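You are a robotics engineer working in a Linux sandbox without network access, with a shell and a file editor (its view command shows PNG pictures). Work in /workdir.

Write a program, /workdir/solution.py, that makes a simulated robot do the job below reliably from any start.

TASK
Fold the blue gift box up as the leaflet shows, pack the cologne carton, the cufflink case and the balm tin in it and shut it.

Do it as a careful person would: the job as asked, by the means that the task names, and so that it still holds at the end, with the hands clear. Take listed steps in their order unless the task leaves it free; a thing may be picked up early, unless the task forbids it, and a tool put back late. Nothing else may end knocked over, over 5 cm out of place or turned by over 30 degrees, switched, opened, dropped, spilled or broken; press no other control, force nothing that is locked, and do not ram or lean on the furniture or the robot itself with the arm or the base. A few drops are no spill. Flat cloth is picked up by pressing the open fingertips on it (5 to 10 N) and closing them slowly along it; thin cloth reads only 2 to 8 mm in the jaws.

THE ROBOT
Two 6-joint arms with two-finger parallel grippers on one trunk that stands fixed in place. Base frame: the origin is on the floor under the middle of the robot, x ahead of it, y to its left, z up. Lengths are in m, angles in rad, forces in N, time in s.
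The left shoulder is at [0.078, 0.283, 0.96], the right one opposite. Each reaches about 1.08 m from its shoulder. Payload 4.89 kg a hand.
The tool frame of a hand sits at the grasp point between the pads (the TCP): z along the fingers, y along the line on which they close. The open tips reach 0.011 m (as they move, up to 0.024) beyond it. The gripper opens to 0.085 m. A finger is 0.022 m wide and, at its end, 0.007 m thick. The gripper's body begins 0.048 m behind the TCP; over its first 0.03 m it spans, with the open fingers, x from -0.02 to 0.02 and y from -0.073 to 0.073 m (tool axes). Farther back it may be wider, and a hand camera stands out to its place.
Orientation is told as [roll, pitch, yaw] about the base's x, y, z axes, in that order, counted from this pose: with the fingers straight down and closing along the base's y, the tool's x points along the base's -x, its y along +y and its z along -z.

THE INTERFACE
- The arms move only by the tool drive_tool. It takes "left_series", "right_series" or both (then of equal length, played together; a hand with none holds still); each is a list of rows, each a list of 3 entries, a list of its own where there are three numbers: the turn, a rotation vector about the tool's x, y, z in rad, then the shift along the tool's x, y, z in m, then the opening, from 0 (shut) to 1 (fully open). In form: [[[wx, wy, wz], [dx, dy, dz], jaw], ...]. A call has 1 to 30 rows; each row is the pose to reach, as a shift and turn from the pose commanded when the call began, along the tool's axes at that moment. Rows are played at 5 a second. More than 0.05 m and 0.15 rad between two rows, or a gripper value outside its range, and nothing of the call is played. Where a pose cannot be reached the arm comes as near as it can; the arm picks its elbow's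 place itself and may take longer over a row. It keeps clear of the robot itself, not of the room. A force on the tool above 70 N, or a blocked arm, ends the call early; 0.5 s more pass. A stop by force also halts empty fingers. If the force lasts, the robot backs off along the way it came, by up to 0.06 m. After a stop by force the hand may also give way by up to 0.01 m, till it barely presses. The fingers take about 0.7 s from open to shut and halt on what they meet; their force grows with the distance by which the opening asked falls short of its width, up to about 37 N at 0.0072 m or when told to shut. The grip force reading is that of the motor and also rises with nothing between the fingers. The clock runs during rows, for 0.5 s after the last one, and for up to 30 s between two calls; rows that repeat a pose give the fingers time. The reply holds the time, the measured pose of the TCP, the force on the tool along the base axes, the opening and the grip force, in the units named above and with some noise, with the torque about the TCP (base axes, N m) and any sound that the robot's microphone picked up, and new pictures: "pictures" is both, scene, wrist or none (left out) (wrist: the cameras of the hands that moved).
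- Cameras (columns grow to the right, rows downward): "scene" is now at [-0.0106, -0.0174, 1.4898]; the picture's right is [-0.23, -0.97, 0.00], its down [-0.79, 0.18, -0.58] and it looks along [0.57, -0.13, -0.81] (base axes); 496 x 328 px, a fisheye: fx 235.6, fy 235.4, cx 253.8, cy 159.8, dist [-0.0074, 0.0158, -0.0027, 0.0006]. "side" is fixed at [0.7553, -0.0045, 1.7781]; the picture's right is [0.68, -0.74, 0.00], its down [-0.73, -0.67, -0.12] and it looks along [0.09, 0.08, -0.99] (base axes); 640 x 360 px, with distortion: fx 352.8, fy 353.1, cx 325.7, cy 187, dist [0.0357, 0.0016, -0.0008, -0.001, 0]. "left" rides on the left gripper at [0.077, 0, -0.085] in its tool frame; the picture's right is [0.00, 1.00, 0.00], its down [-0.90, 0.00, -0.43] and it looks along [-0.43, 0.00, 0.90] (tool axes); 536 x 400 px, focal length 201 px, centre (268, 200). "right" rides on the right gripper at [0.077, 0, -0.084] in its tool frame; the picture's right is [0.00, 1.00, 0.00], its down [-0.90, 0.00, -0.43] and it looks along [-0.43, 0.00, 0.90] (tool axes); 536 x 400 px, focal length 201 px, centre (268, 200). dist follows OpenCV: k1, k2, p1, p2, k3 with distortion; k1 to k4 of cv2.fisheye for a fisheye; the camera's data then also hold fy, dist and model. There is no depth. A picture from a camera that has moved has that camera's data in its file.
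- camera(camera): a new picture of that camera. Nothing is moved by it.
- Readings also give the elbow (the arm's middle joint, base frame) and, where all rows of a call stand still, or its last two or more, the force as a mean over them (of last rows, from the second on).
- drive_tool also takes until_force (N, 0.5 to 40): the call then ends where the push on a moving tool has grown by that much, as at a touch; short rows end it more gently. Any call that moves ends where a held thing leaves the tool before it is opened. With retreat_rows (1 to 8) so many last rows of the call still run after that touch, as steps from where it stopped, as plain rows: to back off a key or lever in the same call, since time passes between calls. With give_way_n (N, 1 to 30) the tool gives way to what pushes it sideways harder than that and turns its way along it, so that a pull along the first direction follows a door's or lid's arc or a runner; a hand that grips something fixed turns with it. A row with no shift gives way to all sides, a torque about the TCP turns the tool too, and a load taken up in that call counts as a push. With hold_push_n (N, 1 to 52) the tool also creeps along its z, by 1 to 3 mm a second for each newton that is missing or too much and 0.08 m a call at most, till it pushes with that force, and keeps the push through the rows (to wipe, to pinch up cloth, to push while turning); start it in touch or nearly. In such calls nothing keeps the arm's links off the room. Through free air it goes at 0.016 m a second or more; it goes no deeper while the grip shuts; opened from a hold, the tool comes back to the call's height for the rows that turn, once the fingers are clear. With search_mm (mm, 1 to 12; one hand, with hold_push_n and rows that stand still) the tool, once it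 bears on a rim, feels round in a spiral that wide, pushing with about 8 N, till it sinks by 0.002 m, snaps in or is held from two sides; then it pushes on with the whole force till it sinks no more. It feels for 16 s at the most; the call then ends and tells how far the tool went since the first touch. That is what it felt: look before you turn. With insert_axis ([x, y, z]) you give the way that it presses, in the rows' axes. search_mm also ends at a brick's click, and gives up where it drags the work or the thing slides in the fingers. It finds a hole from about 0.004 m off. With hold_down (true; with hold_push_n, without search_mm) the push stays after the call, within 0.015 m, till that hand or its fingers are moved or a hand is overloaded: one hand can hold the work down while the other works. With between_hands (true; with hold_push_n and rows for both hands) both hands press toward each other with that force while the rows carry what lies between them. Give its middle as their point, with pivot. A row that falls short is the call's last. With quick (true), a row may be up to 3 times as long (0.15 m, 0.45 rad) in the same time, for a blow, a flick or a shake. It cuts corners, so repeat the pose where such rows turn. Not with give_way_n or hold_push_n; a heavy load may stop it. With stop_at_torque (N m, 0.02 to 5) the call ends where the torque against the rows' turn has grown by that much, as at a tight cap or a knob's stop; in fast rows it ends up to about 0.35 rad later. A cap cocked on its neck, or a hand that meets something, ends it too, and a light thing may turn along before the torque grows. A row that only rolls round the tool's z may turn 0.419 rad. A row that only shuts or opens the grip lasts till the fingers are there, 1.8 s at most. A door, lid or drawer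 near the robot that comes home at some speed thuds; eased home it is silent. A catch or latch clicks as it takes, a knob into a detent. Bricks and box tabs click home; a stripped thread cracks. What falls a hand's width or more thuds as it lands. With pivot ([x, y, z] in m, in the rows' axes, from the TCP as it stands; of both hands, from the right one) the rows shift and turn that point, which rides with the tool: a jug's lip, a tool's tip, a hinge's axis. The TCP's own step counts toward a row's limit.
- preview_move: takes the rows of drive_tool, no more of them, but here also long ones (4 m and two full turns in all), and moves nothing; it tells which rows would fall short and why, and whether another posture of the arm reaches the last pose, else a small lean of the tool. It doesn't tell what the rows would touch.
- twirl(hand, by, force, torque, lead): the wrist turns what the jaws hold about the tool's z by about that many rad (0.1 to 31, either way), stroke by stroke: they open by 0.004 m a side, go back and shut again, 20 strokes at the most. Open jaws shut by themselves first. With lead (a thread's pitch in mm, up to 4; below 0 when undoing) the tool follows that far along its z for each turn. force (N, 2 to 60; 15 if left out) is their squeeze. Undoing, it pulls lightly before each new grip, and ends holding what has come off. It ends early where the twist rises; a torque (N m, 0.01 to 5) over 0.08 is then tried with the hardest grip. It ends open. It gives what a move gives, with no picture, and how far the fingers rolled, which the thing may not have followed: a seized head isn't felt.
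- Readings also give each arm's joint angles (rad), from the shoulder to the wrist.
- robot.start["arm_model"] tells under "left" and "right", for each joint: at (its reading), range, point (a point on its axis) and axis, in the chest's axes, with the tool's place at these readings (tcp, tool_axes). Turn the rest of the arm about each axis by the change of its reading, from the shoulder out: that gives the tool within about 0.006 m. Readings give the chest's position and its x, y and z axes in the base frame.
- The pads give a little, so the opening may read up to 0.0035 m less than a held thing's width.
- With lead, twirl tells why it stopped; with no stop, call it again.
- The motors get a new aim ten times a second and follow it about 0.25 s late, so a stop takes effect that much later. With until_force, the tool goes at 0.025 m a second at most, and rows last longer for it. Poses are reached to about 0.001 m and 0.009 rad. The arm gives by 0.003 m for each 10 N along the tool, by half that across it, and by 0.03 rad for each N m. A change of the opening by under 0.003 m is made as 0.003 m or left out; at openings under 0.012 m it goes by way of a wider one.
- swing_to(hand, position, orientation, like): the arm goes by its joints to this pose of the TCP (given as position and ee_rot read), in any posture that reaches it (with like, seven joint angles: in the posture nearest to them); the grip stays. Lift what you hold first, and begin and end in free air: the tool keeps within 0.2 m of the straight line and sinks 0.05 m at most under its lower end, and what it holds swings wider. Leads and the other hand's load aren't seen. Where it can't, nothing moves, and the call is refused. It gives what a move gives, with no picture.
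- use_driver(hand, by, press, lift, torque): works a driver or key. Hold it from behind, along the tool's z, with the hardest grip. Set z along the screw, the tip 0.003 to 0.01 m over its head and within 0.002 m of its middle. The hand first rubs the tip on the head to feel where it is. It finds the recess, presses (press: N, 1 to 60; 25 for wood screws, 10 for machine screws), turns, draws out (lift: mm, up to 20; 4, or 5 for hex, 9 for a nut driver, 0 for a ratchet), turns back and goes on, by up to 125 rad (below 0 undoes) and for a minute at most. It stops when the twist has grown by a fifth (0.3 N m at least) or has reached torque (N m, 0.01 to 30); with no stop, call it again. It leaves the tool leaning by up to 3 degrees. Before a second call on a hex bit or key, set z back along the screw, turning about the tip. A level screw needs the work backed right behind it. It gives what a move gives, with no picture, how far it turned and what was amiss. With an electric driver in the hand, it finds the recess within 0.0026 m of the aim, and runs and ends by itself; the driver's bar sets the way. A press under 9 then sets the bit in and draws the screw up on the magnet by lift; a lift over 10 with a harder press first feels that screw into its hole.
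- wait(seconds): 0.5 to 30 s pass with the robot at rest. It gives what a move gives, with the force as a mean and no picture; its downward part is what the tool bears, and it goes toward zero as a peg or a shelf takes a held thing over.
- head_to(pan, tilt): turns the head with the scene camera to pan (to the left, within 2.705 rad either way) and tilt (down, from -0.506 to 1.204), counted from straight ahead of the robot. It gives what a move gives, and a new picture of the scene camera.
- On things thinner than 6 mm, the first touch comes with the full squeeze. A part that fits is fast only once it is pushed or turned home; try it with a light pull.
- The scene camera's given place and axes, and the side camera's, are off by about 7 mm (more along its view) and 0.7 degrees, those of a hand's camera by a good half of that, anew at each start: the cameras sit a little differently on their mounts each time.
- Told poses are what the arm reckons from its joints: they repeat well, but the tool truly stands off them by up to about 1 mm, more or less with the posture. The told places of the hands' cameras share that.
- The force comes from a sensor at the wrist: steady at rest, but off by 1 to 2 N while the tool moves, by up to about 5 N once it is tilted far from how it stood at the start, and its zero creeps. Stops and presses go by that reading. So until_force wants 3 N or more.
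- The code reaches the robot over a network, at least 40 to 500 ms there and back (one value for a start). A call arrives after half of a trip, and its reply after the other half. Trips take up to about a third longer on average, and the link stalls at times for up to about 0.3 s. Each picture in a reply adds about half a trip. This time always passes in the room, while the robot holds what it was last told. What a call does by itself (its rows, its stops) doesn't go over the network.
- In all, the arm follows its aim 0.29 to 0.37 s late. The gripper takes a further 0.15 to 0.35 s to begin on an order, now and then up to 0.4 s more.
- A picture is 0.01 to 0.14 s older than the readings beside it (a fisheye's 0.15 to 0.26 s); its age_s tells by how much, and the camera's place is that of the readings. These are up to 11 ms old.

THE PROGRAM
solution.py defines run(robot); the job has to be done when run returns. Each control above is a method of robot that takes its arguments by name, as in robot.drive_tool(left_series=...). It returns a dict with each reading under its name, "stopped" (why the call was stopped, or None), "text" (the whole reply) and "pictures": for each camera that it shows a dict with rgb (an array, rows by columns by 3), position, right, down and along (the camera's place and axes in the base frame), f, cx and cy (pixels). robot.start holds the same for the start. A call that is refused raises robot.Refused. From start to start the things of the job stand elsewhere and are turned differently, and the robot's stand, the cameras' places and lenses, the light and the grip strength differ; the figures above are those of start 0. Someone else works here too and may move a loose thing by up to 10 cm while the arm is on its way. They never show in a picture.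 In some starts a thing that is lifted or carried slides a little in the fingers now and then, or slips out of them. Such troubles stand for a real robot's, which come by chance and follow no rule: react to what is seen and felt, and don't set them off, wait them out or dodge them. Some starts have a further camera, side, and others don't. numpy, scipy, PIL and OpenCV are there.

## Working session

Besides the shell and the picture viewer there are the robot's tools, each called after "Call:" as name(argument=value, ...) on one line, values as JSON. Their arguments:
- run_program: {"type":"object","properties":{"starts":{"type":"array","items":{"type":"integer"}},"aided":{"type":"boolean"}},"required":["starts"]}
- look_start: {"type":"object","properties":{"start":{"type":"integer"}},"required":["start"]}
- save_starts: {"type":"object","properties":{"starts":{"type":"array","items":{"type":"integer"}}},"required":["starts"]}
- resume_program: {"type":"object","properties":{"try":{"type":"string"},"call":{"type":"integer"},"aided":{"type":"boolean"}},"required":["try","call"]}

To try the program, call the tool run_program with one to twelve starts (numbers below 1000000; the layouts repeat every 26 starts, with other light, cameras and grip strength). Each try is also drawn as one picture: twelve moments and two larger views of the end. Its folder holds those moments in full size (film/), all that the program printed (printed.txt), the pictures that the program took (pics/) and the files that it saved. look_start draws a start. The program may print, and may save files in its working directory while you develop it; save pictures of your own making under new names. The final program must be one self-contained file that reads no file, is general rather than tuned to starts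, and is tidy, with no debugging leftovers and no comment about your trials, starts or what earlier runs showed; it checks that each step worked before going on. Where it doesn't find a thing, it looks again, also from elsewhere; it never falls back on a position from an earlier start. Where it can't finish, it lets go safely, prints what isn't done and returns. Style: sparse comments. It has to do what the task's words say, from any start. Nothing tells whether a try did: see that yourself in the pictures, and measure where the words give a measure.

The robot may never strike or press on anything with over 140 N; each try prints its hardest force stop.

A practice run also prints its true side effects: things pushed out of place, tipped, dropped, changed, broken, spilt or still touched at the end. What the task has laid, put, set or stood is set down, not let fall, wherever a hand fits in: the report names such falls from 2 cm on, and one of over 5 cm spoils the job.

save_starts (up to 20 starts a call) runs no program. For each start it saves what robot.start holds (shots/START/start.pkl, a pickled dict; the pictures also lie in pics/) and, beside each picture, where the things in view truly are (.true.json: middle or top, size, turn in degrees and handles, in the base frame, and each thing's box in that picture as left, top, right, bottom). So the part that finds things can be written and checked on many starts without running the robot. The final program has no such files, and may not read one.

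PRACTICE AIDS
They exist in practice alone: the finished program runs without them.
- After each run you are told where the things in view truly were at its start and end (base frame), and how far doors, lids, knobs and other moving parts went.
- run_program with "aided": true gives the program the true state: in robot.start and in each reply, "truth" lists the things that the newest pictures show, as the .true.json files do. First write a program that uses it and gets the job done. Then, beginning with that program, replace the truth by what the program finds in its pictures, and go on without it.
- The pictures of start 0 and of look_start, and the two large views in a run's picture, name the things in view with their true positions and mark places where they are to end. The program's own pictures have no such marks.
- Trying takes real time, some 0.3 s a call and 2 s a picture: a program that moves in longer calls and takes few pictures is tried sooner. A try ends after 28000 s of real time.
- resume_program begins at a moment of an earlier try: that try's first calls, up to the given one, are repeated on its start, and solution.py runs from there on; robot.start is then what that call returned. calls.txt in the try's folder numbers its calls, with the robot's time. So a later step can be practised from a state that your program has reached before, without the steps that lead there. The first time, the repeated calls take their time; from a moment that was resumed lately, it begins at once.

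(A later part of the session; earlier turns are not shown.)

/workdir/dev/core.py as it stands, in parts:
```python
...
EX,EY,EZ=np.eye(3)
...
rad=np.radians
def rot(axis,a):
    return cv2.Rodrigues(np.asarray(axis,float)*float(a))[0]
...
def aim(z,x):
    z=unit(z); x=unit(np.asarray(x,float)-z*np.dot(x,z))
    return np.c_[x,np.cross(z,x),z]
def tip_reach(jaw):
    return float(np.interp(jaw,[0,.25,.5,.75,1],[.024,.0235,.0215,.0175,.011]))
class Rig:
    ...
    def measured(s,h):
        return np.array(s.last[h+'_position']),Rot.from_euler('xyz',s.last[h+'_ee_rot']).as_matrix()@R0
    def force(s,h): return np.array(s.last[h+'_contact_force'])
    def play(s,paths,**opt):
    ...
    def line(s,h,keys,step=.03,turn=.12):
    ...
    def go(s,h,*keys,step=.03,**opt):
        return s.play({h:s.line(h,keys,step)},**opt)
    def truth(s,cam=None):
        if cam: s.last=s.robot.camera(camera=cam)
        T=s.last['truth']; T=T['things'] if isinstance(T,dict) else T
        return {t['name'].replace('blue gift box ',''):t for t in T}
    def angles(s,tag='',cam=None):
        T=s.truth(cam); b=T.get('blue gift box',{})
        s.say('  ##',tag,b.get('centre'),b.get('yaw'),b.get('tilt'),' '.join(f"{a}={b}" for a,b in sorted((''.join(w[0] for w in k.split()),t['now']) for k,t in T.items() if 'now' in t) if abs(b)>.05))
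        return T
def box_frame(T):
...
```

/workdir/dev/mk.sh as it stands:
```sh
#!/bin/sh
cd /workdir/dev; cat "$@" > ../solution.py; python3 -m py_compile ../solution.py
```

```bash
cd /workdir; cat > dev/e1.py <<'E'
def run(robot):
    g=Rig(robot); c,B=box_frame(g.truth()); g.angles('start')
    W=lambda *v:c+B@np.array(v)
    RL=B@aim([0,-.5,-1],[0,1,0])
    tcp=lambda p,R,j=0:p-R[:,2]*tip_reach(j)
    g.go('left',(tcp(W(0.04,.05,.2),RL),RL,0),(tcp(W(0.04,.05,.012),RL),))
    g.go('left',(tcp(W(0.04,.05,-.005),RL),),step=.002,until_force=3)
    g.go('left',(g.p['left']-EZ*.009,),step=.002)
    say=g.say
    for name,RR in [('x0',aim([0,0,-1],[-1,0,0])),('x3',aim([.05,0,-1],[-1,0,0])),('y0',aim([0,0,-1],[0,-1,0])),('y5',aim([.087,0,-1],[0,-1,0]))]:
        RR=B@RR; g.say=lambda *a:None
        g.go('right',(tcp(W(-.17,-.0,.05),RR),RR,0),(tcp(W(-.17,-.0,.008),RR),))
        g.go('right',(tcp(W(-.17,0,-.005),RR),),step=.002,until_force=3)
        g.go('right',(g.p['right']+EZ*.0003,))
        g.go('right',(g.p['right']+B[:,0]*.03,),step=.002,until_force=3)
        p=g.p['right']+B[:,0]*.0015
        say(name,B.T@(g.p['right']-c))
        for i in range(0,12):
            g.play({'right':[(p+EZ*.0007*i,RR,0)]*3})
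            T=g.truth(); a=T['left side']['now']; f=B.T@np.array(g.last['right_mean force'])
            say('  ',i,(1e3*B.T@(g.measured('right')[0]-c)).round(1),f.round(2),a)
            if i>1 and f[0]>-.7: break
        g.go('right',(tcp(W(-.17,-.0,.02),RR),))
        say('rel',g.truth()['left side']['now'])
        g.go('right',(tcp(W(-.13,-.0,.03),RR),),(tcp(W(-.13,-.0,.015),RR),))
        g.go('right',(tcp(W(-.13,0,-.005),RR),),step=.002,until_force=3)
        say('flat',g.truth()['left side']['now'],B.T@(g.p['right']-c))
        g.go('right',(tcp(W(-.13,-.0,.03),RR),))
    g.say=say
    g.go('left',(W(0,.12,.2),))
    RR=B@aim([0,.7,-.7],[0,-1,0]); g.go('right',(W(0,-.02,.2),RR))
    RL=B@aim([0,-1,-.2],[0,0,1]); g.go('left',(W(0,.06,.17),RL,1)); robot.camera(camera='left')
    g.go('right',(W(0,-.02,.2),RR@rot(EZ,-1.57)));robot.camera(camera='left')
E
dev/mk.sh core.py e1.py
```

```text
(no output)
```

Call:
run_program(starts=[15], aided=true)

```text
start 15: the program ran to its end; ended at 118 s after 53 calls; force stops 0; side effects: none; picture: runs/007_start15/film.png
truly, at the start (base frame, m): blue gift box middle [0.592, -0.046, 0.741], turned -10.0 degrees; cologne carton middle [0.808, -0.024, 0.751], turned 67.0 degrees; blue gift box inside top [0.592, -0.044, 0.743], turned -10.0 degrees; cufflink case middle [0.386, 0.066, 0.751], turned 143.0 degrees; balm tin middle [0.929, -0.083, 0.75], turned 164.0 degrees; blue gift box inner wall middle [0.566, -0.193, 0.741], turned to -0.0 degrees (shut 90.0, open 0.0); blue gift box wall top middle [0.571, -0.164, 0.741], turned to -0.0 degrees (shut 90.0, open 0.0); blue gift box right front ear middle [0.693, -0.154, 0.741], turned to -0.0 degrees (shut 90.0, open 0.0); blue gift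 box front wall middle [0.576, -0.135, 0.741], turned to -0.0 degrees (shut 90.0, open 0.0); blue gift box left lid wing middle [0.518, 0.149, 0.741], turned to 0.0 degrees (shut 90.0, open 0.0); blue gift box lid middle [0.622, 0.128, 0.741], turned to -0.0 degrees (shut 90.0, open 0.0); blue gift box left back ear middle [0.491, 0.063, 0.741], turned to 0.0 degrees (shut 90.0, open 0.0); blue gift box lid flap middle [0.636, 0.208, 0.741], turned to -0.0 degrees (shut 90.0, open 0.0); blue gift box back wall middle [0.607, 0.044, 0.741], turned to -0.0 degrees (shut 90.0, open 0.0); blue gift box right side middle [0.708, -0.066, 0.741], turned to -0.0 degrees (shut 90.0, open 0.0); blue gift box left front ear middle [0.46, -0.114, 0.741], turned to -0.0 degrees (shut 90.0, open 0.0)
truly, at the end (base frame, m): blue gift box middle [0.608, -0.046, 0.742], turned -8.0 degrees; cologne carton middle [0.808, -0.024, 0.751], turned 67.0 degrees; blue gift box inside top [0.608, -0.045, 0.743], turned -8.0 degrees; cufflink case middle [0.386, 0.066, 0.751], turned 143.0 degrees; balm tin middle [0.929, -0.083, 0.75], turned 164.0 degrees; blue gift box back wall middle [0.621, 0.043, 0.742], turned to -0.0 degrees (shut 90.0, open 0.0); blue gift box lid middle [0.633, 0.128, 0.741], turned to 0.0 degrees (shut 90.0, open 0.0); blue gift box front wall middle [0.595, -0.136, 0.742], turned to -0.0 degrees (shut 90.0, open 0.0); blue gift box left back ear middle [0.504, 0.06, 0.742], turned to 0.0 degrees (shut 90.0, open 0.0); blue gift box wall top middle [0.591, -0.166, 0.742], turned to -0.0 degrees (shut 90.0, open 0.0); blue gift box left side middle [0.491, -0.029, 0.741], turned to -0.0 degrees (shut 90.0, open 0.0); blue gift box right back ear middle [0.738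, 0.026, 0.742], turned to 0.0 degrees (shut 90.0, open 0.0); blue gift box left lid wing middle [0.529, 0.146, 0.742], turned to 0.0 degrees (shut 90.0, open 0.0); blue gift box left front ear middle [0.478, -0.118, 0.742], turned to 0.0 degrees (shut 90.0, open 0.0); blue gift box inner wall middle [0.586, -0.195, 0.741], turned to -0.0 degrees (shut 90.0, open 0.0); blue gift box right side middle [0.725, -0.063, 0.742], turned to 0.0 degrees (shut 90.0, open 0.0)
truly, parts that move: blue gift box inner wall turns from 90 (shut) to 0 (open) degrees: -0 at the start, -0 to -0 on the way, -0 at the end; blue gift box wall top turns from 90 (shut) to 0 (open) degrees: -0 at the start, -0 to -0 on the way, -0 at the end; blue gift box right front ear turns from 90 (shut) to 0 (open) degrees: -0 at the start, -0 to -0 on the way, -0 at the end; blue gift box front wall turns from 90 (shut) to 0 (open) degrees: -0 at the start, -0 to -0 on the way, -0 at the end; blue gift box left lid wing turns from 90 (shut) to 0 (open) degrees: 0 at the start, 0 to 0 on the way, 0 at the end; blue gift box lid turns from 90 (shut) to 0 (open) degrees: -0 at the start, -0 to -0 on the way, 0 at the end; blue gift box left back ear turns from 90 (shut) to 0 (open) degrees: 0 at the start, 0 to 0 on the way, 0 at the end; blue gift box lid flap turns from 90 (shut) to 0 (open) degrees: -0 at the start, -0 to -0 on the way, -0 at the end
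```

```bash
cd /workdir; dev/lg; d=$(ls -d runs/* | tail -1); ls $d/pics/*left.png
```

```text
runs/007_start15
  ## start [0.592, -0.046, 0.741] -10.0 0 
1 left t 5.3 p [0.6418 0.0073 0.7734] err [ 0.  -0.2 -0.1] [ 0.1  0.1 -0.1] F [-0.4  1.3  0.8] w 0.0 
2 left t 7.4 p [0.6419 0.0074 0.7691] err [ 0.1 -0.1 12.6] [ 0.  -0.  -0.1] F [0.  0.8 0.7] w 0.0 ['stopped in row 5 (left hand): the force on the tool changed by as much as was asked; the commanded pose now li']
3 left t 9.5 p [0.6419 0.0075 0.7686] err [0.  0.1 8.5] [-0.2 -0.1 -0. ] F [-5.6  2.5 19.8] w 0.0 
x0 [-0.15051884 -0.00035454  0.0242    ]
   0 [-148.9   -0.5   24.3] [-0.24  0.07 -0.01] -0.0
   1 [-148.9   -0.4   24.3] [-0.23  0.   -0.08] -0.0
   2 [-1.488e+02 -1.000e-01  2.550e+01] [-0.09 -0.05 -0.35] -0.0
rel 0.0
flat -0.0 [-0.12995779  0.00047815  0.0271    ]
x3 [-0.14164519 -0.00027048  0.0249    ]
   0 [-140.1    0.2   25.1] [-0.75  0.09 -0.07] -0.0
   1 [-140.3    0.4   26.1] [-0.4  -0.06 -0.2 ] -0.0
   2 [-140.3    0.4   26.1] [-0.3  -0.12 -0.19] -0.0
rel 0.0
flat -0.0 [-0.13063033  0.00025978  0.027     ]
y0 [-1.40051698e-01 -9.50571878e-05  2.44000000e-02]
   0 [-138.4    0.2   24.4] [-0.38  0.07 -0.17] -0.0
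   1 [-138.8    0.5   25.2] [-0.24  0.11 -0.06] -0.0
   2 [-138.8    0.5   25.2] [-0.15  0.12 -0.02] -0.0
rel -0.0
flat -0.0 [-0.13013771  0.00034539  0.027     ]
y5 [-0.14203929 -0.00033897  0.0246    ]
   0 [-140.     0.    24.6] [-0.2  -0.27 -0.08] -0.0
   1 [-1.402e+02  1.000e-01  2.580e+01] [-0.11 -0.21 -0.11] -0.0
   2 [-140.2    0.    26.7] [-0.2  -0.16 -0.16] -0.0
rel -0.0
flat -0.0 [-1.31992537e-01 -7.84490914e-05  2.67000000e-02]
48 left t 105.3 p [0.6126 0.0741 0.9484] err [0.1 1.4 8.4] [-0.2 -0.2  0. ] F [-0.8  1.3 -0.4] w 0.0 
49 right t 107.8 p [ 0.5887 -0.0659  0.94  ] err [ 0.2 -0.7  0. ] [-0.1  0.   0.1] F [-2.4  0.   0.6] w 0.0 
50 left t 112.6 p [0.6056 0.0327 0.9242] err [ 3.4 19.1 14.2] [ 7.9 49.9 39. ] F [-0.3  2.3  0.1] w 0.0853 
51 right t 117.2 p [ 0.5885 -0.0657  0.9396] err [-0.  -0.5 -0.4] [ 0.1  0.2 -0.2] F [-2.3  0.   0.2] w 0.0 
runs/007_start15/pics/000_left.png
runs/007_start15/pics/069_left.png
runs/007_start15/pics/072_left.png
```

```bash
cd /workdir; cat > dev/e1.py <<'E'
def run(robot):
    np.set_printoptions(suppress=True)
    g=Rig(robot); c,B=box_frame(g.truth()); g.angles('start')
    W=lambda *v:c+B@np.array(v)
    RL=B@aim([0,-.5,-1],[0,1,0])
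    tcp=lambda p,R,j=0:p-R[:,2]*tip_reach(j)
    g.go('left',(tcp(W(0.04,.05,.2),RL),RL,0),(tcp(W(0.04,.05,.012),RL),))
    g.go('left',(tcp(W(0.04,.05,-.005),RL),),step=.002,until_force=3)
    pl=g.p['left']
    say=g.say
    for name,RR in [('x0',aim([0,0,-1],[-1,0,0])),('x3',aim([.05,0,-1],[-1,0,0])),('y0',aim([0,0,-1],[0,-1,0])),('y5',aim([.087,0,-1],[0,-1,0])),('y-5',aim([-.087,0,-1],[0,-1,0]))]:
        RR=B@RR; g.say=lambda *a:None
        c,B=box_frame(g.truth())
        g.go('right',(tcp(W(-.165,-.0,.05),RR),RR,0),(tcp(W(-.165,-.0,.008),RR),))
        g.go('right',(tcp(W(-.165,0,-.005),RR),),step=.002,until_force=3)
        g.go('left',(pl-EZ*.009,),step=.002)
        g.go('right',(g.p['right']+EZ*.0003,))
        ax=(RR.T@B[:,0]).tolist()
        g.play({'right':[(g.p['right'],RR,0)]*12},hold_push_n=6,insert_axis=ax)
        p=g.p['right']+B[:,0]*.0008
        say(name,B.T@(g.p['right']-c),g.force('right'),g.force('left'))
        for i in range(0,12):
            g.play({'right':[(p+EZ*.0008*i,RR,0)]*3})
            T=g.truth(); a=T['left side']['now']; f=B.T@np.array(g.last['right_mean force'])
            say('  ',i,(1e3*B.T@(g.measured('right')[0]-c)).round(1),f.round(2),a)
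            if i>1 and f[0]>-.7: break
        g.go('right',(tcp(W(-.17,-.0,.02),RR),))
        say('rel',g.truth()['left side']['now'])
        g.go('right',(tcp(W(-.13,-.0,.03),RR),),(tcp(W(-.13,-.0,.015),RR),))
        g.go('left',(pl,))
        g.go('right',(tcp(W(-.13,0,-.005),RR),),step=.002,until_force=3)
        say('flat',g.truth()['left side']['now'],B.T@(g.p['right']-c))
        g.go('right',(tcp(W(-.13,-.0,.03),RR),))
E
dev/mk.sh core.py e1.py; python3 - <<'E'
import cv2,numpy as np
d='/workdir/runs/007_start15/pics/'
cv2.imwrite('/workdir/v/a.png',np.hstack([cv2.imread(d+f'{n}_left.png') for n in('069','072')]))
E
```

```text
(no output)
```

Call:
run_program(starts=[15], aided=true)

```text
start 15: the program ran to its end; ended at 174 s after 88 calls; force stops 0; side effects: gift box is still touched; picture: runs/008_start15/film.png
truly, at the start (base frame, m): blue gift box middle [0.592, -0.046, 0.741], turned -10.0 degrees; cologne carton middle [0.808, -0.024, 0.751], turned 67.0 degrees; blue gift box inside top [0.592, -0.044, 0.743], turned -10.0 degrees; cufflink case middle [0.386, 0.066, 0.751], turned 143.0 degrees; balm tin middle [0.929, -0.083, 0.75], turned 164.0 degrees; blue gift box inner wall middle [0.566, -0.193, 0.741], turned to -0.0 degrees (shut 90.0, open 0.0); blue gift box wall top middle [0.571, -0.164, 0.741], turned to -0.0 degrees (shut 90.0, open 0.0); blue gift box right front ear middle [0.693, -0.154, 0.741], turned to -0.0 degrees (shut 90.0, open 0.0); blue gift box front wall middle [0.576, -0.135, 0.741], turned to -0.0 degrees (shut 90.0, open 0.0); blue gift box left lid wing middle [0.518, 0.149, 0.741], turned to 0.0 degrees (shut 90.0, open 0.0); blue gift box lid middle [0.622, 0.128, 0.741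], turned to -0.0 degrees (shut 90.0, open 0.0); blue gift box left back ear middle [0.491, 0.063, 0.741], turned to 0.0 degrees (shut 90.0, open 0.0); blue gift box lid flap middle [0.636, 0.208, 0.741], turned to -0.0 degrees (shut 90.0, open 0.0); blue gift box back wall middle [0.607, 0.044, 0.741], turned to -0.0 degrees (shut 90.0, open 0.0); blue gift box right side middle [0.708, -0.066, 0.741], turned to -0.0 degrees (shut 90.0, open 0.0); blue gift box left front ear middle [0.46, -0.114, 0.741], turned to -0.0 degrees (shut 90.0, open 0.0)
truly, at the end (base frame, m): blue gift box middle [0.597, -0.046, 0.742], turned -9.0 degrees; cologne carton middle [0.808, -0.024, 0.751], turned 67.0 degrees; blue gift box inside top [0.597, -0.044, 0.743], turned -9.0 degrees; cufflink case middle [0.386, 0.066, 0.751], turned 143.0 degrees; balm tin middle [0.929, -0.083, 0.75], turned 164.0 degrees; blue gift box left side middle [0.48, -0.028, 0.742], turned to -0.0 degrees (shut 90.0, open 0.0); blue gift box back wall middle [0.61, 0.044, 0.741], turned to -0.0 degrees (shut 90.0, open 0.0); blue gift box right back ear middle [0.727, 0.025, 0.742], turned to 0.0 degrees (shut 90.0, open 0.0); blue gift box left back ear middle [0.494, 0.061, 0.742], turned to 0.0 degrees (shut 90.0, open 0.0); blue gift box left front ear middle [0.467, -0.117, 0.742], turned to 0.0 degrees (shut 90.0, open 0.0); blue gift box right side middle [0.714, -0.064, 0.742], turned to 0.0 degrees (shut 90.0, open 0.0); blue gift box lid middle [0.623, 0.128, 0.741], turned to 0.0 degrees (shut 90.0, open 0.0); blue gift box right lid wing middle [0.729, 0.115, 0.742], turned to 0.0 degrees (shut 90.0, open 0.0); blue gift box front wall middle [0.583, -0.136, 0.742], turned to 0.0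 degrees (shut 90.0, open 0.0); blue gift box right front ear middle [0.7, -0.153, 0.742], turned to 0.0 degrees (shut 90.0, open 0.0); blue gift box wall top middle [0.579, -0.165, 0.742], turned to -0.0 degrees (shut 90.0, open 0.0)
truly, parts that move: blue gift box inner wall turns from 90 (shut) to 0 (open) degrees: -0 at the start, -0 to -0 on the way, -0 at the end; blue gift box wall top turns from 90 (shut) to 0 (open) degrees: -0 at the start, -0 to -0 on the way, -0 at the end; blue gift box right front ear turns from 90 (shut) to 0 (open) degrees: -0 at the start, -0 to -0 on the way, 0 at the end; blue gift box front wall turns from 90 (shut) to 0 (open) degrees: -0 at the start, -0 to -0 on the way, 0 at the end; blue gift box left lid wing turns from 90 (shut) to 0 (open) degrees: 0 at the start, 0 to 0 on the way, 0 at the end; blue gift box lid turns from 90 (shut) to 0 (open) degrees: -0 at the start, -0 to -0 on the way, 0 at the end; blue gift box left back ear turns from 90 (shut) to 0 (open) degrees: 0 at the start, 0 to 0 on the way, 0 at the end; blue gift box lid flap turns from 90 (shut) to 0 (open) degrees: -0 at the start, -0 to -0 on the way, -0 at the end
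```

```bash
cd /workdir; dev/lg
```

```text
runs/008_start15
  ## start [0.592, -0.046, 0.741] -10.0 0 
1 left t 5.3 p [0.6418 0.0073 0.7734] err [ 0.  -0.2 -0.1] [ 0.1  0.1 -0.1] F [-0.4  1.3  0.8] w 0.0 
2 left t 7.4 p [0.6419 0.0074 0.7691] err [ 0.1 -0.1 12.6] [ 0.  -0.  -0.1] F [0.  0.8 0.7] w 0.0 ['stopped in row 5 (left hand): the force on the tool changed by as much as was asked; the commanded pose now li']
x0 [-0.15355231 -0.00025885  0.0244    ] [-5.1  0.3  0.5] [-1.1  1.4 16.7]
   0 [-153.4   -0.5   24.3] [-5.21  0.11  0.37] -0.0
   1 [-153.2   -0.3   24.7] [-5.   -1.92 -0.22] 0.5
   2 [-152.9   -0.6   25.4] [-4.95 -0.02 -0.29] 1.1
   3 [-152.7   -0.5   25.8] [-5.09 -1.94 -0.3 ] 1.5
   4 [-152.4   -0.8   27.4] [-4.87  0.15 -0.92] 3.1
   5 [-152.5   -0.2   28.1] [-2.77 -0.65 -1.02] 3.3
   6 [-152.6   -0.2   28.4] [-2.6   0.38 -1.4 ] 4.0
   7 [-152.4   -0.2   29.1] [-2.55  0.48 -1.58] 4.6
   8 [-151.5   -0.3   30.6] [-1.    0.27 -0.7 ] 0.8
   9 [-150.7   -0.5   31.8] [-0.28  0.21 -0.32] 0.8
rel 0.8
flat -0.0 [-0.12846722  0.00020805  0.027     ]
x3 [-0.15465039 -0.00044083  0.0249    ] [-5.   0.   0.8] [-1.5  1.9 16.8]
   0 [-154.2   -0.7   24.8] [-6.55 -0.61  0.85] -0.0
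   1 [-154.    -0.2   25.2] [-5.   -1.89  0.06] 0.5
   2 [-153.7   -0.4   25.9] [-4.53 -0.2  -0.24] 1.1
   3 [-153.5   -0.3   26.6] [-4.51 -1.18 -0.34] 1.9
   4 [-153.3   -0.4   27.1] [-4.21 -0.13 -0.8 ] 2.4
   5 [-153.2   -0.6   28.5] [-3.88  0.25 -1.13] 3.9
   6 [-153.1   -0.1   28.8] [-2.63 -0.91 -1.18] 3.9
   7 [-153.2    0.    30.2] [-2.66 -0.25 -1.18] 4.6
   8 [-152.4    0.1   31. ] [-0.12 -0.45 -0.41] 0.8
rel 0.8
flat -0.0 [-0.12938224  0.00001803  0.0276    ]
y0 [-0.1475303  0.0004663  0.0265   ] [-3.1  0.7  4.2] [-3.3  1.9 16.9]
   0 [-147.3    0.5   26.4] [-3.39 -0.19  4.71] -0.0
   1 [-146.6    0.5   26.7] [-2.55 -0.1   3.64] -0.0
   2 [-146.2    0.6   26.8] [-2.15  0.04  2.9 ] -0.0
   3 [-146.5    0.4   27.2] [-0.2   0.1   0.57] -0.0
rel -0.0
flat -0.0 [-0.12958322 -0.00032262  0.027     ]
y5 [-0.14935343  0.00029989  0.0262    ] [-2.3 -0.4  2.8] [-3.2  1.9 16.8]
   0 [-148.2    0.3   26.4] [-2.9  -1.    4.22] -0.0
   1 [-147.9    0.3   26.6] [-2.01 -0.77  2.39] -0.0
   2 [-148.2    0.3   26.9] [-0.11 -0.48  0.07] -0.0
rel -0.0
flat -0.0 [-0.13097819 -0.00058911  0.0274    ]
y-5 [-0.14630231 -0.0001317   0.0248    ] [-5.6 -0.3  0.8] [-2.7  1.8 16.2]
   0 [-145.8   -0.3   24.7] [-6.54 -1.41  1.03] -0.0
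   1 [-145.6   -0.2   25.2] [-5.6  -2.31 -0.11] 0.5
   2 [-145.2   -0.3   25.8] [-5.41 -0.26 -0.24] 1.1
   3 [-145.3    0.    26.3] [-3.69 -1.81 -0.41] 1.7
   4 [-145.1   -0.1   27.4] [-4.03  0.29 -0.48] 2.8
   5 [-145.1    0.2   27.9] [-2.95 -1.37 -0.63] 3.1
   6 [-145.     0.1   28.9] [-2.97  0.18 -1.07] 4.4
   7 [-144.9   -0.3   29.7] [-3.05  0.18 -1.29] 5.1
   8 [-144.8   -0.2   30.3] [-3.04  0.22 -1.46] 5.8
   9 [-144.2    0.5   32.5] [-0.37 -0.31 -0.13] 0.6
rel 0.6
flat -0.0 [-0.1264705  0.0006095  0.0272   ]
```

View /workdir/v/a.png

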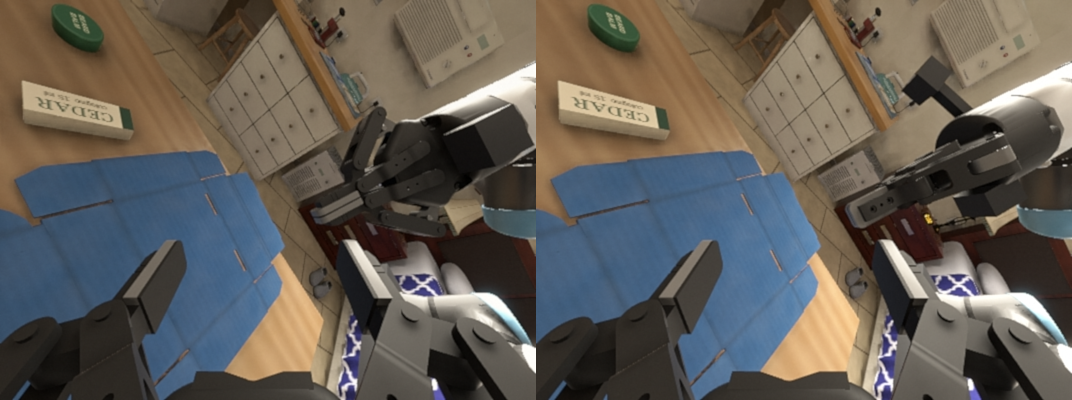

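```bash
cd /workdir; cat > dev/e1.py <<'E'
def run(robot):
    np.set_printoptions(suppress=True)
    g=Rig(robot); c,B=box_frame(g.truth()); g.angles('start')
    W=lambda *v:c+B@np.array(v)
    RL=B@aim([0,-.5,-1],[0,1,0])
    tcp=lambda p,R,j=0:p-R[:,2]*tip_reach(j)
    say=g.say; g.say=lambda *a:None
    g.go('left',(tcp(W(0.0,.03,.2),RL),RL,0),(tcp(W(0.0,.03,.012),RL),))
    g.go('left',(tcp(W(0.0,.03,-.005),RL),),step=.002,until_force=3)
    pl=g.p['left']
    RR=B@aim([0,0,-1],[-1,0,0])
    g.go('right',(tcp(W(-.162,-.02,.05),RR),RR,0),(tcp(W(-.162,-.02,.008),RR),))
    g.go('right',(tcp(W(-.162,-.02,-.005),RR),),step=.002,until_force=3)
    g.go('left',(pl-EZ*.016,),step=.002)
    z=g.p['right'][2]
    ax=(RR.T@B[:,0]).tolist()
    g.play({'right':[(g.p['right'],RR,0)]*8},hold_push_n=6,insert_axis=ax)
    def rep(tag):
        T=g.truth(); a=T['left side']['now']; f=B.T@np.array(g.last['right_mean force'])
        say('  ',tag,(1e3*B.T@(g.measured('right')[0]-c)).round(1),f.round(2),a,'M',round(.053*(-f[0]*np.sin(rad(a))-f[2]*np.cos(rad(a))),3),g.force('left'))
        return a,f
    p=g.p['right']+B[:,0]*.003
    for a in [0,0,2,4,6,8,10,13,16,20,24,28,32,36,40,45,50]:
        q=p+.0535*(EZ*np.sin(rad(a))+B[:,0]*(1-np.cos(rad(a))))
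        g.play({'right':g.line('right',[(q,)],step=.002)+[(q,RR,0)]*2})
        an,f=rep(a)
        fr=-f[0]*np.cos(rad(an))+f[2]*np.sin(rad(an))
        if a>3 and f[0]>-1: break
        p=p+(B[:,0]*np.cos(rad(an))-EZ*np.sin(rad(an)))*np.clip((15-fr)*.0002,-.001,.001)
    def P(x,dz): p=W(x,-.02,0); p[2]=z+dz; return p
    g.go('right',(g.p['right']-B[:,0]*.03,),step=.005); g.go('right',(P(-.17,.002),),(P(-.17,.002),),(P(-.17,.002),))
    if rep('rel')[0]<6: return
    g.go('left',(pl-EZ*.008,),step=.002)
    for xx,zz in[(-.135,.012),(-.115,.02),(-.103,.025),(-.093,.035),(-.08,.035),(-.065,.03)]:
        g.go('right',(P(xx,zz),),(P(xx,zz),),(P(xx,zz),),step=.005);rep((xx,zz))
        g.go('right',*[(P(-.165,.008),)]*3,step=.01);rep('rel')
    for i in range(2):
        g.last=robot.wait(seconds=10);rep('wait')
E
dev/mk.sh core.py e1.py
```

```text
(no output)
```

Call:
run_program(starts=[15], aided=true)

```text
start 15: the program crashed; ended at 22 s after 7 calls; force stops 0; side effects: gift box is still touched; gift box left side is still touched; picture: runs/009_start15/film.png
truly, at the start (base frame, m): blue gift box middle [0.592, -0.046, 0.741], turned -10.0 degrees; cologne carton middle [0.808, -0.024, 0.751], turned 67.0 degrees; blue gift box inside top [0.592, -0.044, 0.743], turned -10.0 degrees; cufflink case middle [0.386, 0.066, 0.751], turned 143.0 degrees; balm tin middle [0.929, -0.083, 0.75], turned 164.0 degrees; blue gift box inner wall middle [0.566, -0.193, 0.741], turned to -0.0 degrees (shut 90.0, open 0.0); blue gift box wall top middle [0.571, -0.164, 0.741], turned to -0.0 degrees (shut 90.0, open 0.0); blue gift box right front ear middle [0.693, -0.154, 0.741], turned to -0.0 degrees (shut 90.0, open 0.0); blue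 gift box front wall middle [0.576, -0.135, 0.741], turned to -0.0 degrees (shut 90.0, open 0.0); blue gift box left lid wing middle [0.518, 0.149, 0.741], turned to 0.0 degrees (shut 90.0, open 0.0); blue gift box lid middle [0.622, 0.128, 0.741], turned to -0.0 degrees (shut 90.0, open 0.0); blue gift box left back ear middle [0.491, 0.063, 0.741], turned to 0.0 degrees (shut 90.0, open 0.0); blue gift box lid flap middle [0.636, 0.208, 0.741], turned to -0.0 degrees (shut 90.0, open 0.0); blue gift box back wall middle [0.607, 0.044, 0.741], turned to -0.0 degrees (shut 90.0, open 0.0); blue gift box right side middle [0.708, -0.066, 0.741], turned to -0.0 degrees (shut 90.0, open 0.0); blue gift box left front ear middle [0.46, -0.114, 0.741], turned to -0.0 degrees (shut 90.0, open 0.0)
truly, at the end (base frame, m): blue gift box middle [0.594, -0.046, 0.741], turned -10.0 degrees; cologne carton middle [0.808, -0.024, 0.751], turned 67.0 degrees; blue gift box inside top [0.595, -0.044, 0.743], turned -10.0 degrees; cufflink case middle [0.386, 0.066, 0.751], turned 143.0 degrees; balm tin middle [0.929, -0.083, 0.75], turned 164.0 degrees; blue gift box left side middle [0.478, -0.026, 0.742], turned to 0.0 degrees (shut 90.0, open 0.0); blue gift box back wall middle [0.609, 0.044, 0.742], turned to 0.0 degrees (shut 90.0, open 0.0); blue gift box left front ear middle [0.463, -0.115, 0.742], turned to 0.0 degrees (shut 90.0, open 0.0); blue gift box left back ear middle [0.493, 0.062, 0.742], turned to 0.0 degrees (shut 90.0, open 0.0); blue gift box right side middle [0.711, -0.065, 0.742], turned to 0.0 degrees (shut 90.0, open 0.0); blue gift box right back ear middle [0.726, 0.023, 0.742], turned to 0.0 degrees (shut 90.0, open 0.0); blue gift box front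 wall middle [0.579, -0.135, 0.742], turned to 0.0 degrees (shut 90.0, open 0.0); blue gift box lid middle [0.623, 0.128, 0.742], turned to -0.1 degrees (shut 90.0, open 0.0); blue gift box wall top middle [0.574, -0.165, 0.742], turned to -0.0 degrees (shut 90.0, open 0.0); blue gift box right lid wing middle [0.729, 0.113, 0.742], turned to 0.0 degrees (shut 90.0, open 0.0); blue gift box left lid wing middle [0.519, 0.149, 0.742], turned to 0.0 degrees (shut 90.0, open 0.0)
truly, parts that move: blue gift box inner wall turns from 90 (shut) to 0 (open) degrees: -0 at the start, -0 to -0 on the way, -0 at the end; blue gift box wall top turns from 90 (shut) to 0 (open) degrees: -0 at the start, -0 to -0 on the way, -0 at the end; blue gift box right front ear turns from 90 (shut) to 0 (open) degrees: -0 at the start, -0 to -0 on the way, -0 at the end; blue gift box front wall turns from 90 (shut) to 0 (open) degrees: -0 at the start, -0 to -0 on the way, 0 at the end; blue gift box left lid wing turns from 90 (shut) to 0 (open) degrees: 0 at the start, 0 to 0 on the way, 0 at the end; blue gift box lid turns from 90 (shut) to 0 (open) degrees: -0 at the start, -0.1 to -0 on the way, -0.1 at the end; blue gift box left back ear turns from 90 (shut) to 0 (open) degrees: 0 at the start, 0 to 0 on the way, 0 at the end; blue gift box lid flap turns from 90 (shut) to 0 (open) degrees: -0 at the start, -0 to -0 on the way, -0 at the end
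Traceback (most recent call last):
  File "solution.py", line 98, in run
    an,f=rep(a)
         ~~~^^^
  File "solution.py", line 91, in rep
    T=g.truth(); a=T['left side']['now']; f=B.T@np.array(g.last['right_mean force'])
                                                         ~~~~~~^^^^^^^^^^^^^^^^^^^^
KeyError: 'right_mean force'
```

```bash
cd /workdir; dev/lg
```

```text
runs/009_start15
  ## start [0.592, -0.046, 0.741] -10.0 0 
```

```bash
cd /workdir; python3 - <<'E'
s=open('dev/core.py').read()
s=s.replace("np.array(s.last[h+'_contact_force'])","np.array(s.last.get(h+'_mean force',s.last[h+'_contact_force']))")
open('dev/core.py','w').write(s)
s=open('dev/e1.py').read()
s=s.replace("np.array(g.last['right_mean force'])","g.force('right')").replace("g.force('left'))","g.force('left'),g.last['stopped'])")
open('dev/e1.py','w').write(s)
E
dev/mk.sh core.py e1.py
```

```text
(no output)
```

Call:
run_program(starts=[15], aided=true)

```text
start 15: the program ran to its end; ended at 125 s after 40 calls; force stops 0; side effects: gift box is still touched; picture: runs/010_start15/film.png
truly, at the start (base frame, m): blue gift box middle [0.592, -0.046, 0.741], turned -10.0 degrees; cologne carton middle [0.808, -0.024, 0.751], turned 67.0 degrees; blue gift box inside top [0.592, -0.044, 0.743], turned -10.0 degrees; cufflink case middle [0.386, 0.066, 0.751], turned 143.0 degrees; balm tin middle [0.929, -0.083, 0.75], turned 164.0 degrees; blue gift box inner wall middle [0.566, -0.193, 0.741], turned to -0.0 degrees (shut 90.0, open 0.0); blue gift box wall top middle [0.571, -0.164, 0.741], turned to -0.0 degrees (shut 90.0, open 0.0); blue gift box right front ear middle [0.693, -0.154, 0.741], turned to -0.0 degrees (shut 90.0, open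 0.0); blue gift box front wall middle [0.576, -0.135, 0.741], turned to -0.0 degrees (shut 90.0, open 0.0); blue gift box left lid wing middle [0.518, 0.149, 0.741], turned to 0.0 degrees (shut 90.0, open 0.0); blue gift box lid middle [0.622, 0.128, 0.741], turned to -0.0 degrees (shut 90.0, open 0.0); blue gift box left back ear middle [0.491, 0.063, 0.741], turned to 0.0 degrees (shut 90.0, open 0.0); blue gift box lid flap middle [0.636, 0.208, 0.741], turned to -0.0 degrees (shut 90.0, open 0.0); blue gift box back wall middle [0.607, 0.044, 0.741], turned to -0.0 degrees (shut 90.0, open 0.0); blue gift box right side middle [0.708, -0.066, 0.741], turned to -0.0 degrees (shut 90.0, open 0.0); blue gift box left front ear middle [0.46, -0.114, 0.741], turned to -0.0 degrees (shut 90.0, open 0.0)
truly, at the end (base frame, m): blue gift box middle [0.6, -0.046, 0.741], turned -7.0 degrees; cologne carton middle [0.808, -0.024, 0.751], turned 67.0 degrees; blue gift box inside top [0.6, -0.044, 0.743], turned -7.0 degrees; cufflink case middle [0.386, 0.066, 0.751], turned 143.0 degrees; balm tin middle [0.929, -0.083, 0.75], turned 164.0 degrees; blue gift box back wall middle [0.611, 0.044, 0.742], turned to 0.0 degrees (shut 90.0, open 0.0); blue gift box left side middle [0.501, -0.034, 0.767], turned to 72.1 degrees (shut 90.0, open 0.0); blue gift box left front ear middle [0.489, -0.123, 0.767], turned to -1.0 degrees (shut 90.0, open 0.0); blue gift box left back ear middle [0.511, 0.056, 0.767], turned to -0.9 degrees (shut 90.0, open 0.0); blue gift box right side middle [0.717, -0.06, 0.742], turned to 0.0 degrees (shut 90.0, open 0.0); blue gift box right back ear middle [0.728, 0.029, 0.742], turned to 0.0 degrees (shut 90.0, open 0.0); blue gift box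 front wall middle [0.588, -0.136, 0.742], turned to 0.0 degrees (shut 90.0, open 0.0); blue gift box lid middle [0.621, 0.129, 0.742], turned to -0.0 degrees (shut 90.0, open 0.0); blue gift box wall top middle [0.585, -0.165, 0.742], turned to -0.0 degrees (shut 90.0, open 0.0); blue gift box left lid wing middle [0.516, 0.145, 0.742], turned to -0.0 degrees (shut 90.0, open 0.0); blue gift box right lid wing middle [0.727, 0.119, 0.742], turned to 0.0 degrees (shut 90.0, open 0.0)
truly, parts that move: blue gift box inner wall turns from 90 (shut) to 0 (open) degrees: -0 at the start, -0 to -0 on the way, -0 at the end; blue gift box wall top turns from 90 (shut) to 0 (open) degrees: -0 at the start, -0 to -0 on the way, -0 at the end; blue gift box right front ear turns from 90 (shut) to 0 (open) degrees: -0 at the start, -0 to -0 on the way, -0 at the end; blue gift box front wall turns from 90 (shut) to 0 (open) degrees: -0 at the start, -0 to -0 on the way, 0 at the end; blue gift box left lid wing turns from 90 (shut) to 0 (open) degrees: 0 at the start, 0 to 0 on the way, -0 at the end; blue gift box lid turns from 90 (shut) to 0 (open) degrees: -0 at the start, -0.1 to -0 on the way, -0 at the end; blue gift box left back ear turns from 90 (shut) to 0 (open) degrees: 0 at the start, -4.2 to 0 on the way, -0.9 at the end; blue gift box lid flap turns from 90 (shut) to 0 (open) degrees: -0 at the start, -0 to -0 on the way, -0 at the end
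```

```bash
cd /workdir; dev/lg
```

```text
runs/010_start15
  ## start [0.592, -0.046, 0.741] -10.0 0 
   0 [-152.1  -20.7   24.3] [-9.37 -0.41  0.8 ] 0.0 M -0.042 [-3.8  2.6 33.3] None
   0 [-151.2  -20.7   24.3] [-11.85  -2.48   1.98] 0.0 M -0.105 [-2.49  2.32 32.94] None
   2 [-150.8  -20.9   25.5] [-11.74  -2.3   -0.3 ] 1.1 M 0.028 [-1.1   2.07 32.54] None
   4 [-150.3  -20.7   26.9] [-12.23  -2.49  -0.47] 2.9 M 0.058 [ 0.19  1.81 32.24] None
   6 [-149.7  -21.    29.1] [-12.78  -2.76  -0.58] 5.2 M 0.092 [ 1.33  1.6  31.97] None
   8 [-149.   -21.2   30.1] [-12.62  -2.59  -0.76] 6.6 M 0.117 [ 2.35  1.47 31.77] None
   10 [-148.4  -21.2   32.7] [-12.02  -2.22  -0.85] 9.0 M 0.144 [ 3.19  1.26 31.6 ] None
   13 [-147.6  -21.5   34.6] [-14.12  -2.38  -0.7 ] 11.3 M 0.183 [ 4.23  1.02 31.29] None
   16 [-146.4  -21.6   37.2] [-14.25  -2.41  -0.51] 14.2 M 0.211 [ 5.24  0.86 31.09] None
   20 [-145.3  -21.5   40.4] [-13.43  -4.73  -0.15] 17.9 M 0.226 [ 6.03  0.92 30.92] None
   24 [-143.4  -21.8   45.1] [-14.48  -2.25   1.56] 23.1 M 0.225 [ 6.7   0.78 30.69] None
   28 [-141.6  -21.5   49. ] [-15.23  -6.04   3.27] 27.6 M 0.22 [ 7.43  0.92 30.48] None
   32 [-139.1  -21.4   53.1] [-12.9   -3.68   3.35] 32.9 M 0.222 [ 7.69  0.97 30.54] None
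   36 [-137.2  -21.2   56.1] [-14.46  -4.04   5.53] 36.7 M 0.223 [ 8.01  0.98 30.41] None
   40 [-134.5  -21.4   59.5] [-13.53  -4.19   6.54] 41.3 M 0.213 [ 8.15  1.05 30.31] None
   45 [-130.8  -21.2   63.4] [-11.81  -4.38   7.13] 47.3 M 0.204 [ 8.17  1.13 30.37] None
   50 [-126.7  -21.1   66.9] [-11.18  -4.73   9.07] 53.3 M 0.188 [ 8.25  1.16 30.29] None
   rel [-167.9  -20.3   25.6] [ 0.38 -0.02  0.13] 25.0 M -0.015 [ 6.52  1.41 31.26] None
   (-0.135, 0.012) [-134.3  -20.1   36. ] [-6.15 -0.3   2.7 ] 42.8 M 0.116 [ 5.36  1.53 15.73] None
   rel [-162.5  -19.9   31.5] [ 0.25 -0.08 -0.02] 25.8 M -0.005 [ 4.77  1.55 15.87] None
   (-0.115, 0.02) [-113.5  -20.2   44.3] [-3.97 -0.81  1.36] 68.5 M 0.169 [ 5.11  2.86 15.54] None
   rel [-162.7  -20.    31.2] [ 0.22 -0.16 -0.19] 33.5 M 0.002 [ 4.55  2.8  15.75] None
   (-0.103, 0.025) [-101.2  -19.8   49.1] [-2.99 -0.2   0.97] 82.6 M 0.15 [ 4.11  2.63 15.77] None
   rel [-162.5  -19.8   31.5] [ 0.28 -0.15 -0.06] 41.1 M -0.007 [ 3.75  2.57 15.9 ] None
   (-0.093, 0.035) [-91.7 -20.3  57.9] [-4.04  0.18 -0.95] 95.0 M 0.209 [ 3.36  2.4  15.87] None
   rel [-162.6  -19.8   31.6] [0.26 0.08 0.24] 48.3 M -0.019 [ 3.09  2.37 16.02] None
   (-0.08, 0.035) [-78.8 -20.8  58.6] [-3.75 -0.13 -0.29] 116.0 M 0.172 [ 2.89  2.12 15.96] None
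   rel [-163.   -20.    31.5] [ 0.01 -0.03  0.06] 60.2 M -0.002 [ 2.63  2.14 16.06] None
   (-0.065, 0.03) [-64.3 -20.1  54.4] [-6.53 -0.36  1.86] 136.8 M 0.309 [ 2.77  1.9  15.8 ] None
   rel [-162.   -20.3   31.8] [ 0.18 -0.19 -0.09] 72.2 M -0.007 [ 2.39  1.97 16.02] None
   wait [-161.9  -20.3   31.8] [ 0.2  -0.26 -0.09] 72.1 M -0.008 [ 2.04  1.93 16.12] None
   wait [-161.9  -20.3   31.8] [ 0.16 -0.29 -0.07] 72.1 M -0.007 [ 1.69  1.92 16.24] None
```

```bash
cd /workdir; cat > dev/e2.py <<'E'
def run(robot):
    g=Rig(robot); c,B=box_frame(g.truth())
    W=lambda *v:c+B@np.array(v)
    R=B@aim([-.3,0,-1],[-1,0,0]); out=[]
    g.go('right',(W(0,-.3,.25),))
    for y in(-.13,-.04,.05,.14,.23):
        for x in(-.07,.11):
            g.go('left',(W(x,y,.14)-R@[.077,0,-.085],R))
            out.append(robot.camera(camera='left')['pictures']['left'])
    pickle.dump((c,B,out),open('blank.pkl','wb'))
E
dev/mk.sh core.py e2.py
```

```text
(no output)
```

Call:
run_program(starts=[10], aided=true)

```text
start 10: the program ran to its end; ended at 29 s after 21 calls; force stops 0; side effects: none; picture: runs/011_start10/film.png
truly, at the start (base frame, m): blue gift box middle [0.53, 0.086, 0.741], turned -109.0 degrees; cologne carton middle [0.93, -0.103, 0.751], turned -64.0 degrees; blue gift box inside top [0.532, 0.085, 0.743], turned -109.0 degrees; cufflink case middle [0.37, -0.108, 0.751], turned 114.0 degrees; balm tin middle [0.535, -0.125, 0.75], turned 84.0 degrees; blue gift box left side middle [0.569, 0.198, 0.741], turned to -0.0 degrees (shut 90.0, open 0.0); blue gift box left back ear middle [0.654, 0.168, 0.741], turned to 0.0 degrees (shut 90.0, open 0.0); blue gift box left front ear middle [0.484, 0.227, 0.741], turned to -0.0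 degrees (shut 90.0, open 0.0); blue gift box back wall middle [0.616, 0.056, 0.741], turned to -0.0 degrees (shut 90.0, open 0.0); blue gift box left lid wing middle [0.735, 0.128, 0.741], turned to 0.0 degrees (shut 90.0, open 0.0); blue gift box front wall middle [0.445, 0.116, 0.741], turned to -0.0 degrees (shut 90.0, open 0.0); gift box leaflet middle [0.623, 0.487, 0.873], turned 13.0 degrees; blue gift box wall top middle [0.416, 0.126, 0.741], turned to -0.0 degrees (shut 90.0, open 0.0); blue gift box lid middle [0.697, 0.028, 0.741], turned to -0.0 degrees (shut 90.0, open 0.0); blue gift box inner wall middle [0.389, 0.135, 0.741], turned to -0.0 degrees (shut 90.0, open 0.0); blue gift box right side middle [0.491, -0.026, 0.741], turned to -0.0 degrees (shut 90.0, open 0.0)
truly, at the end (base frame, m): blue gift box middle [0.53, 0.086, 0.741], turned -109.0 degrees; cologne carton middle [0.93, -0.103, 0.751], turned -64.0 degrees; blue gift box inside top [0.532, 0.085, 0.743], turned -109.0 degrees; cufflink case middle [0.37, -0.108, 0.751], turned 114.0 degrees; balm tin middle [0.535, -0.125, 0.75], turned 84.0 degrees; blue gift box front wall middle [0.445, 0.116, 0.741], turned to -0.0 degrees (shut 90.0, open 0.0); blue gift box wall top middle [0.416, 0.126, 0.741], turned to -0.0 degrees (shut 90.0, open 0.0); blue gift box inner wall middle [0.389, 0.135, 0.741], turned to -0.0 degrees (shut 90.0, open 0.0); blue gift box left front ear middle [0.484, 0.227, 0.741], turned to -0.0 degrees (shut 90.0, open 0.0); blue gift box left side middle [0.569, 0.198, 0.741], turned to -0.0 degrees (shut 90.0, open 0.0); blue gift box right front ear middle [0.407, 0.004, 0.741], turned to -0.0 degrees (shut 90.0, open 0.0); blue gift box right side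 middle [0.491, -0.026, 0.741], turned to -0.0 degrees (shut 90.0, open 0.0); blue gift box back wall middle [0.616, 0.056, 0.741], turned to -0.0 degrees (shut 90.0, open 0.0); blue gift box left back ear middle [0.654, 0.168, 0.741], turned to 0.0 degrees (shut 90.0, open 0.0); blue gift box right back ear middle [0.577, -0.055, 0.741], turned to 0.0 degrees (shut 90.0, open 0.0); blue gift box lid middle [0.697, 0.028, 0.741], turned to -0.0 degrees (shut 90.0, open 0.0)
truly, parts that move: blue gift box left side turns from 90 (shut) to 0 (open) degrees: -0 at the start, -0 to -0 on the way, -0 at the end; blue gift box left back ear turns from 90 (shut) to 0 (open) degrees: 0 at the start, 0 to 0 on the way, 0 at the end; blue gift box left front ear turns from 90 (shut) to 0 (open) degrees: -0 at the start, -0 to -0 on the way, -0 at the end; blue gift box back wall turns from 90 (shut) to 0 (open) degrees: -0 at the start, -0 to -0 on the way, -0 at the end; blue gift box left lid wing turns from 90 (shut) to 0 (open) degrees: 0 at the start, 0 to 0 on the way, 0 at the end; blue gift box front wall turns from 90 (shut) to 0 (open) degrees: -0 at the start, -0 to -0 on the way, -0 at the end; blue gift box wall top turns from 90 (shut) to 0 (open) degrees: -0 at the start, -0 to -0 on the way, -0 at the end; blue gift box lid turns from 90 (shut) to 0 (open) degrees: -0 at the start, -0 to -0 on the way, -0 at the end
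```

```bash
cd /workdir; dev/lg 130
```

```text
runs/011_start10
1 right t 4.7 p [0.2468 0.1848 0.99  ] err [-0.2  0.7  0. ] [0. 0. 0.] F [ 0.  -0.3  0. ] w 0.0852 
2 left t 8.6 p [0.4535 0.1618 0.8265] err [39.1 13.8 50. ] [-3.2 -2.3 23.3] F [0.2 0.6 0.2] w 0.0852 
3 left t 10.6 p [0.4525 0.1598 0.8263] err [ 97.  181.9  49.8] [-3.2 -2.3 22.9] F [0.3 0.3 0.1] w 0.0852 
4 left t 13.3 p [0.4768 0.1391 0.8002] err [-22.6  20.6  23.7] [-1.9 -1.  11.4] F [-0.5 -0.2 -0.4] w 0.0852 
5 left t 15.4 p [0.4761 0.1335 0.7996] err [ 35.6 185.1  23.1] [-1.4 -1.  10.9] F [0.  0.1 0.2] w 0.0852 
6 left t 17.5 p [0.476  0.1335 0.7995] err [-108.5   44.5   23. ] [-1.4 -1.  10.9] F [ 0.3  0.2 -0.1] w 0.0852 
7 left t 19.7 p [0.476  0.1335 0.7995] err [-49.5 214.6  23. ] [-1.4 -1.  10.9] F [ 0.4 -0.1  0.3] w 0.0852 
8 left t 21.8 p [0.4759 0.1335 0.7995] err [-193.6   73.9   23. ] [-1.4 -1.  10.9] F [0.6 0.3 0.1] w 0.0852 
9 left t 23.9 p [0.476  0.1335 0.7995] err [-134.6  244.    23. ] [-1.4 -1.  10.9] F [0.5 0.1 0.2] w 0.0852 
10 left t 26.1 p [0.476  0.1335 0.7995] err [-278.6  103.4   23. ] [-1.4 -1.  10.9] F [ 0.5  0.  -0.1] w 0.0852 
11 left t 28.1 p [0.476  0.1335 0.7995] err [-219.6  273.5   23. ] [-1.4 -1.  10.9] F [0.3 0.1 0. ] w 0.0852 
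```

```bash
cd /workdir; sed -i "s/g.go('right',(W(0,-.3,.25),))/g.go('right',([.5,-.5,1.05],))/" dev/e2.py; dev/mk.sh core.py e2.py
```

```text
(no output)
```

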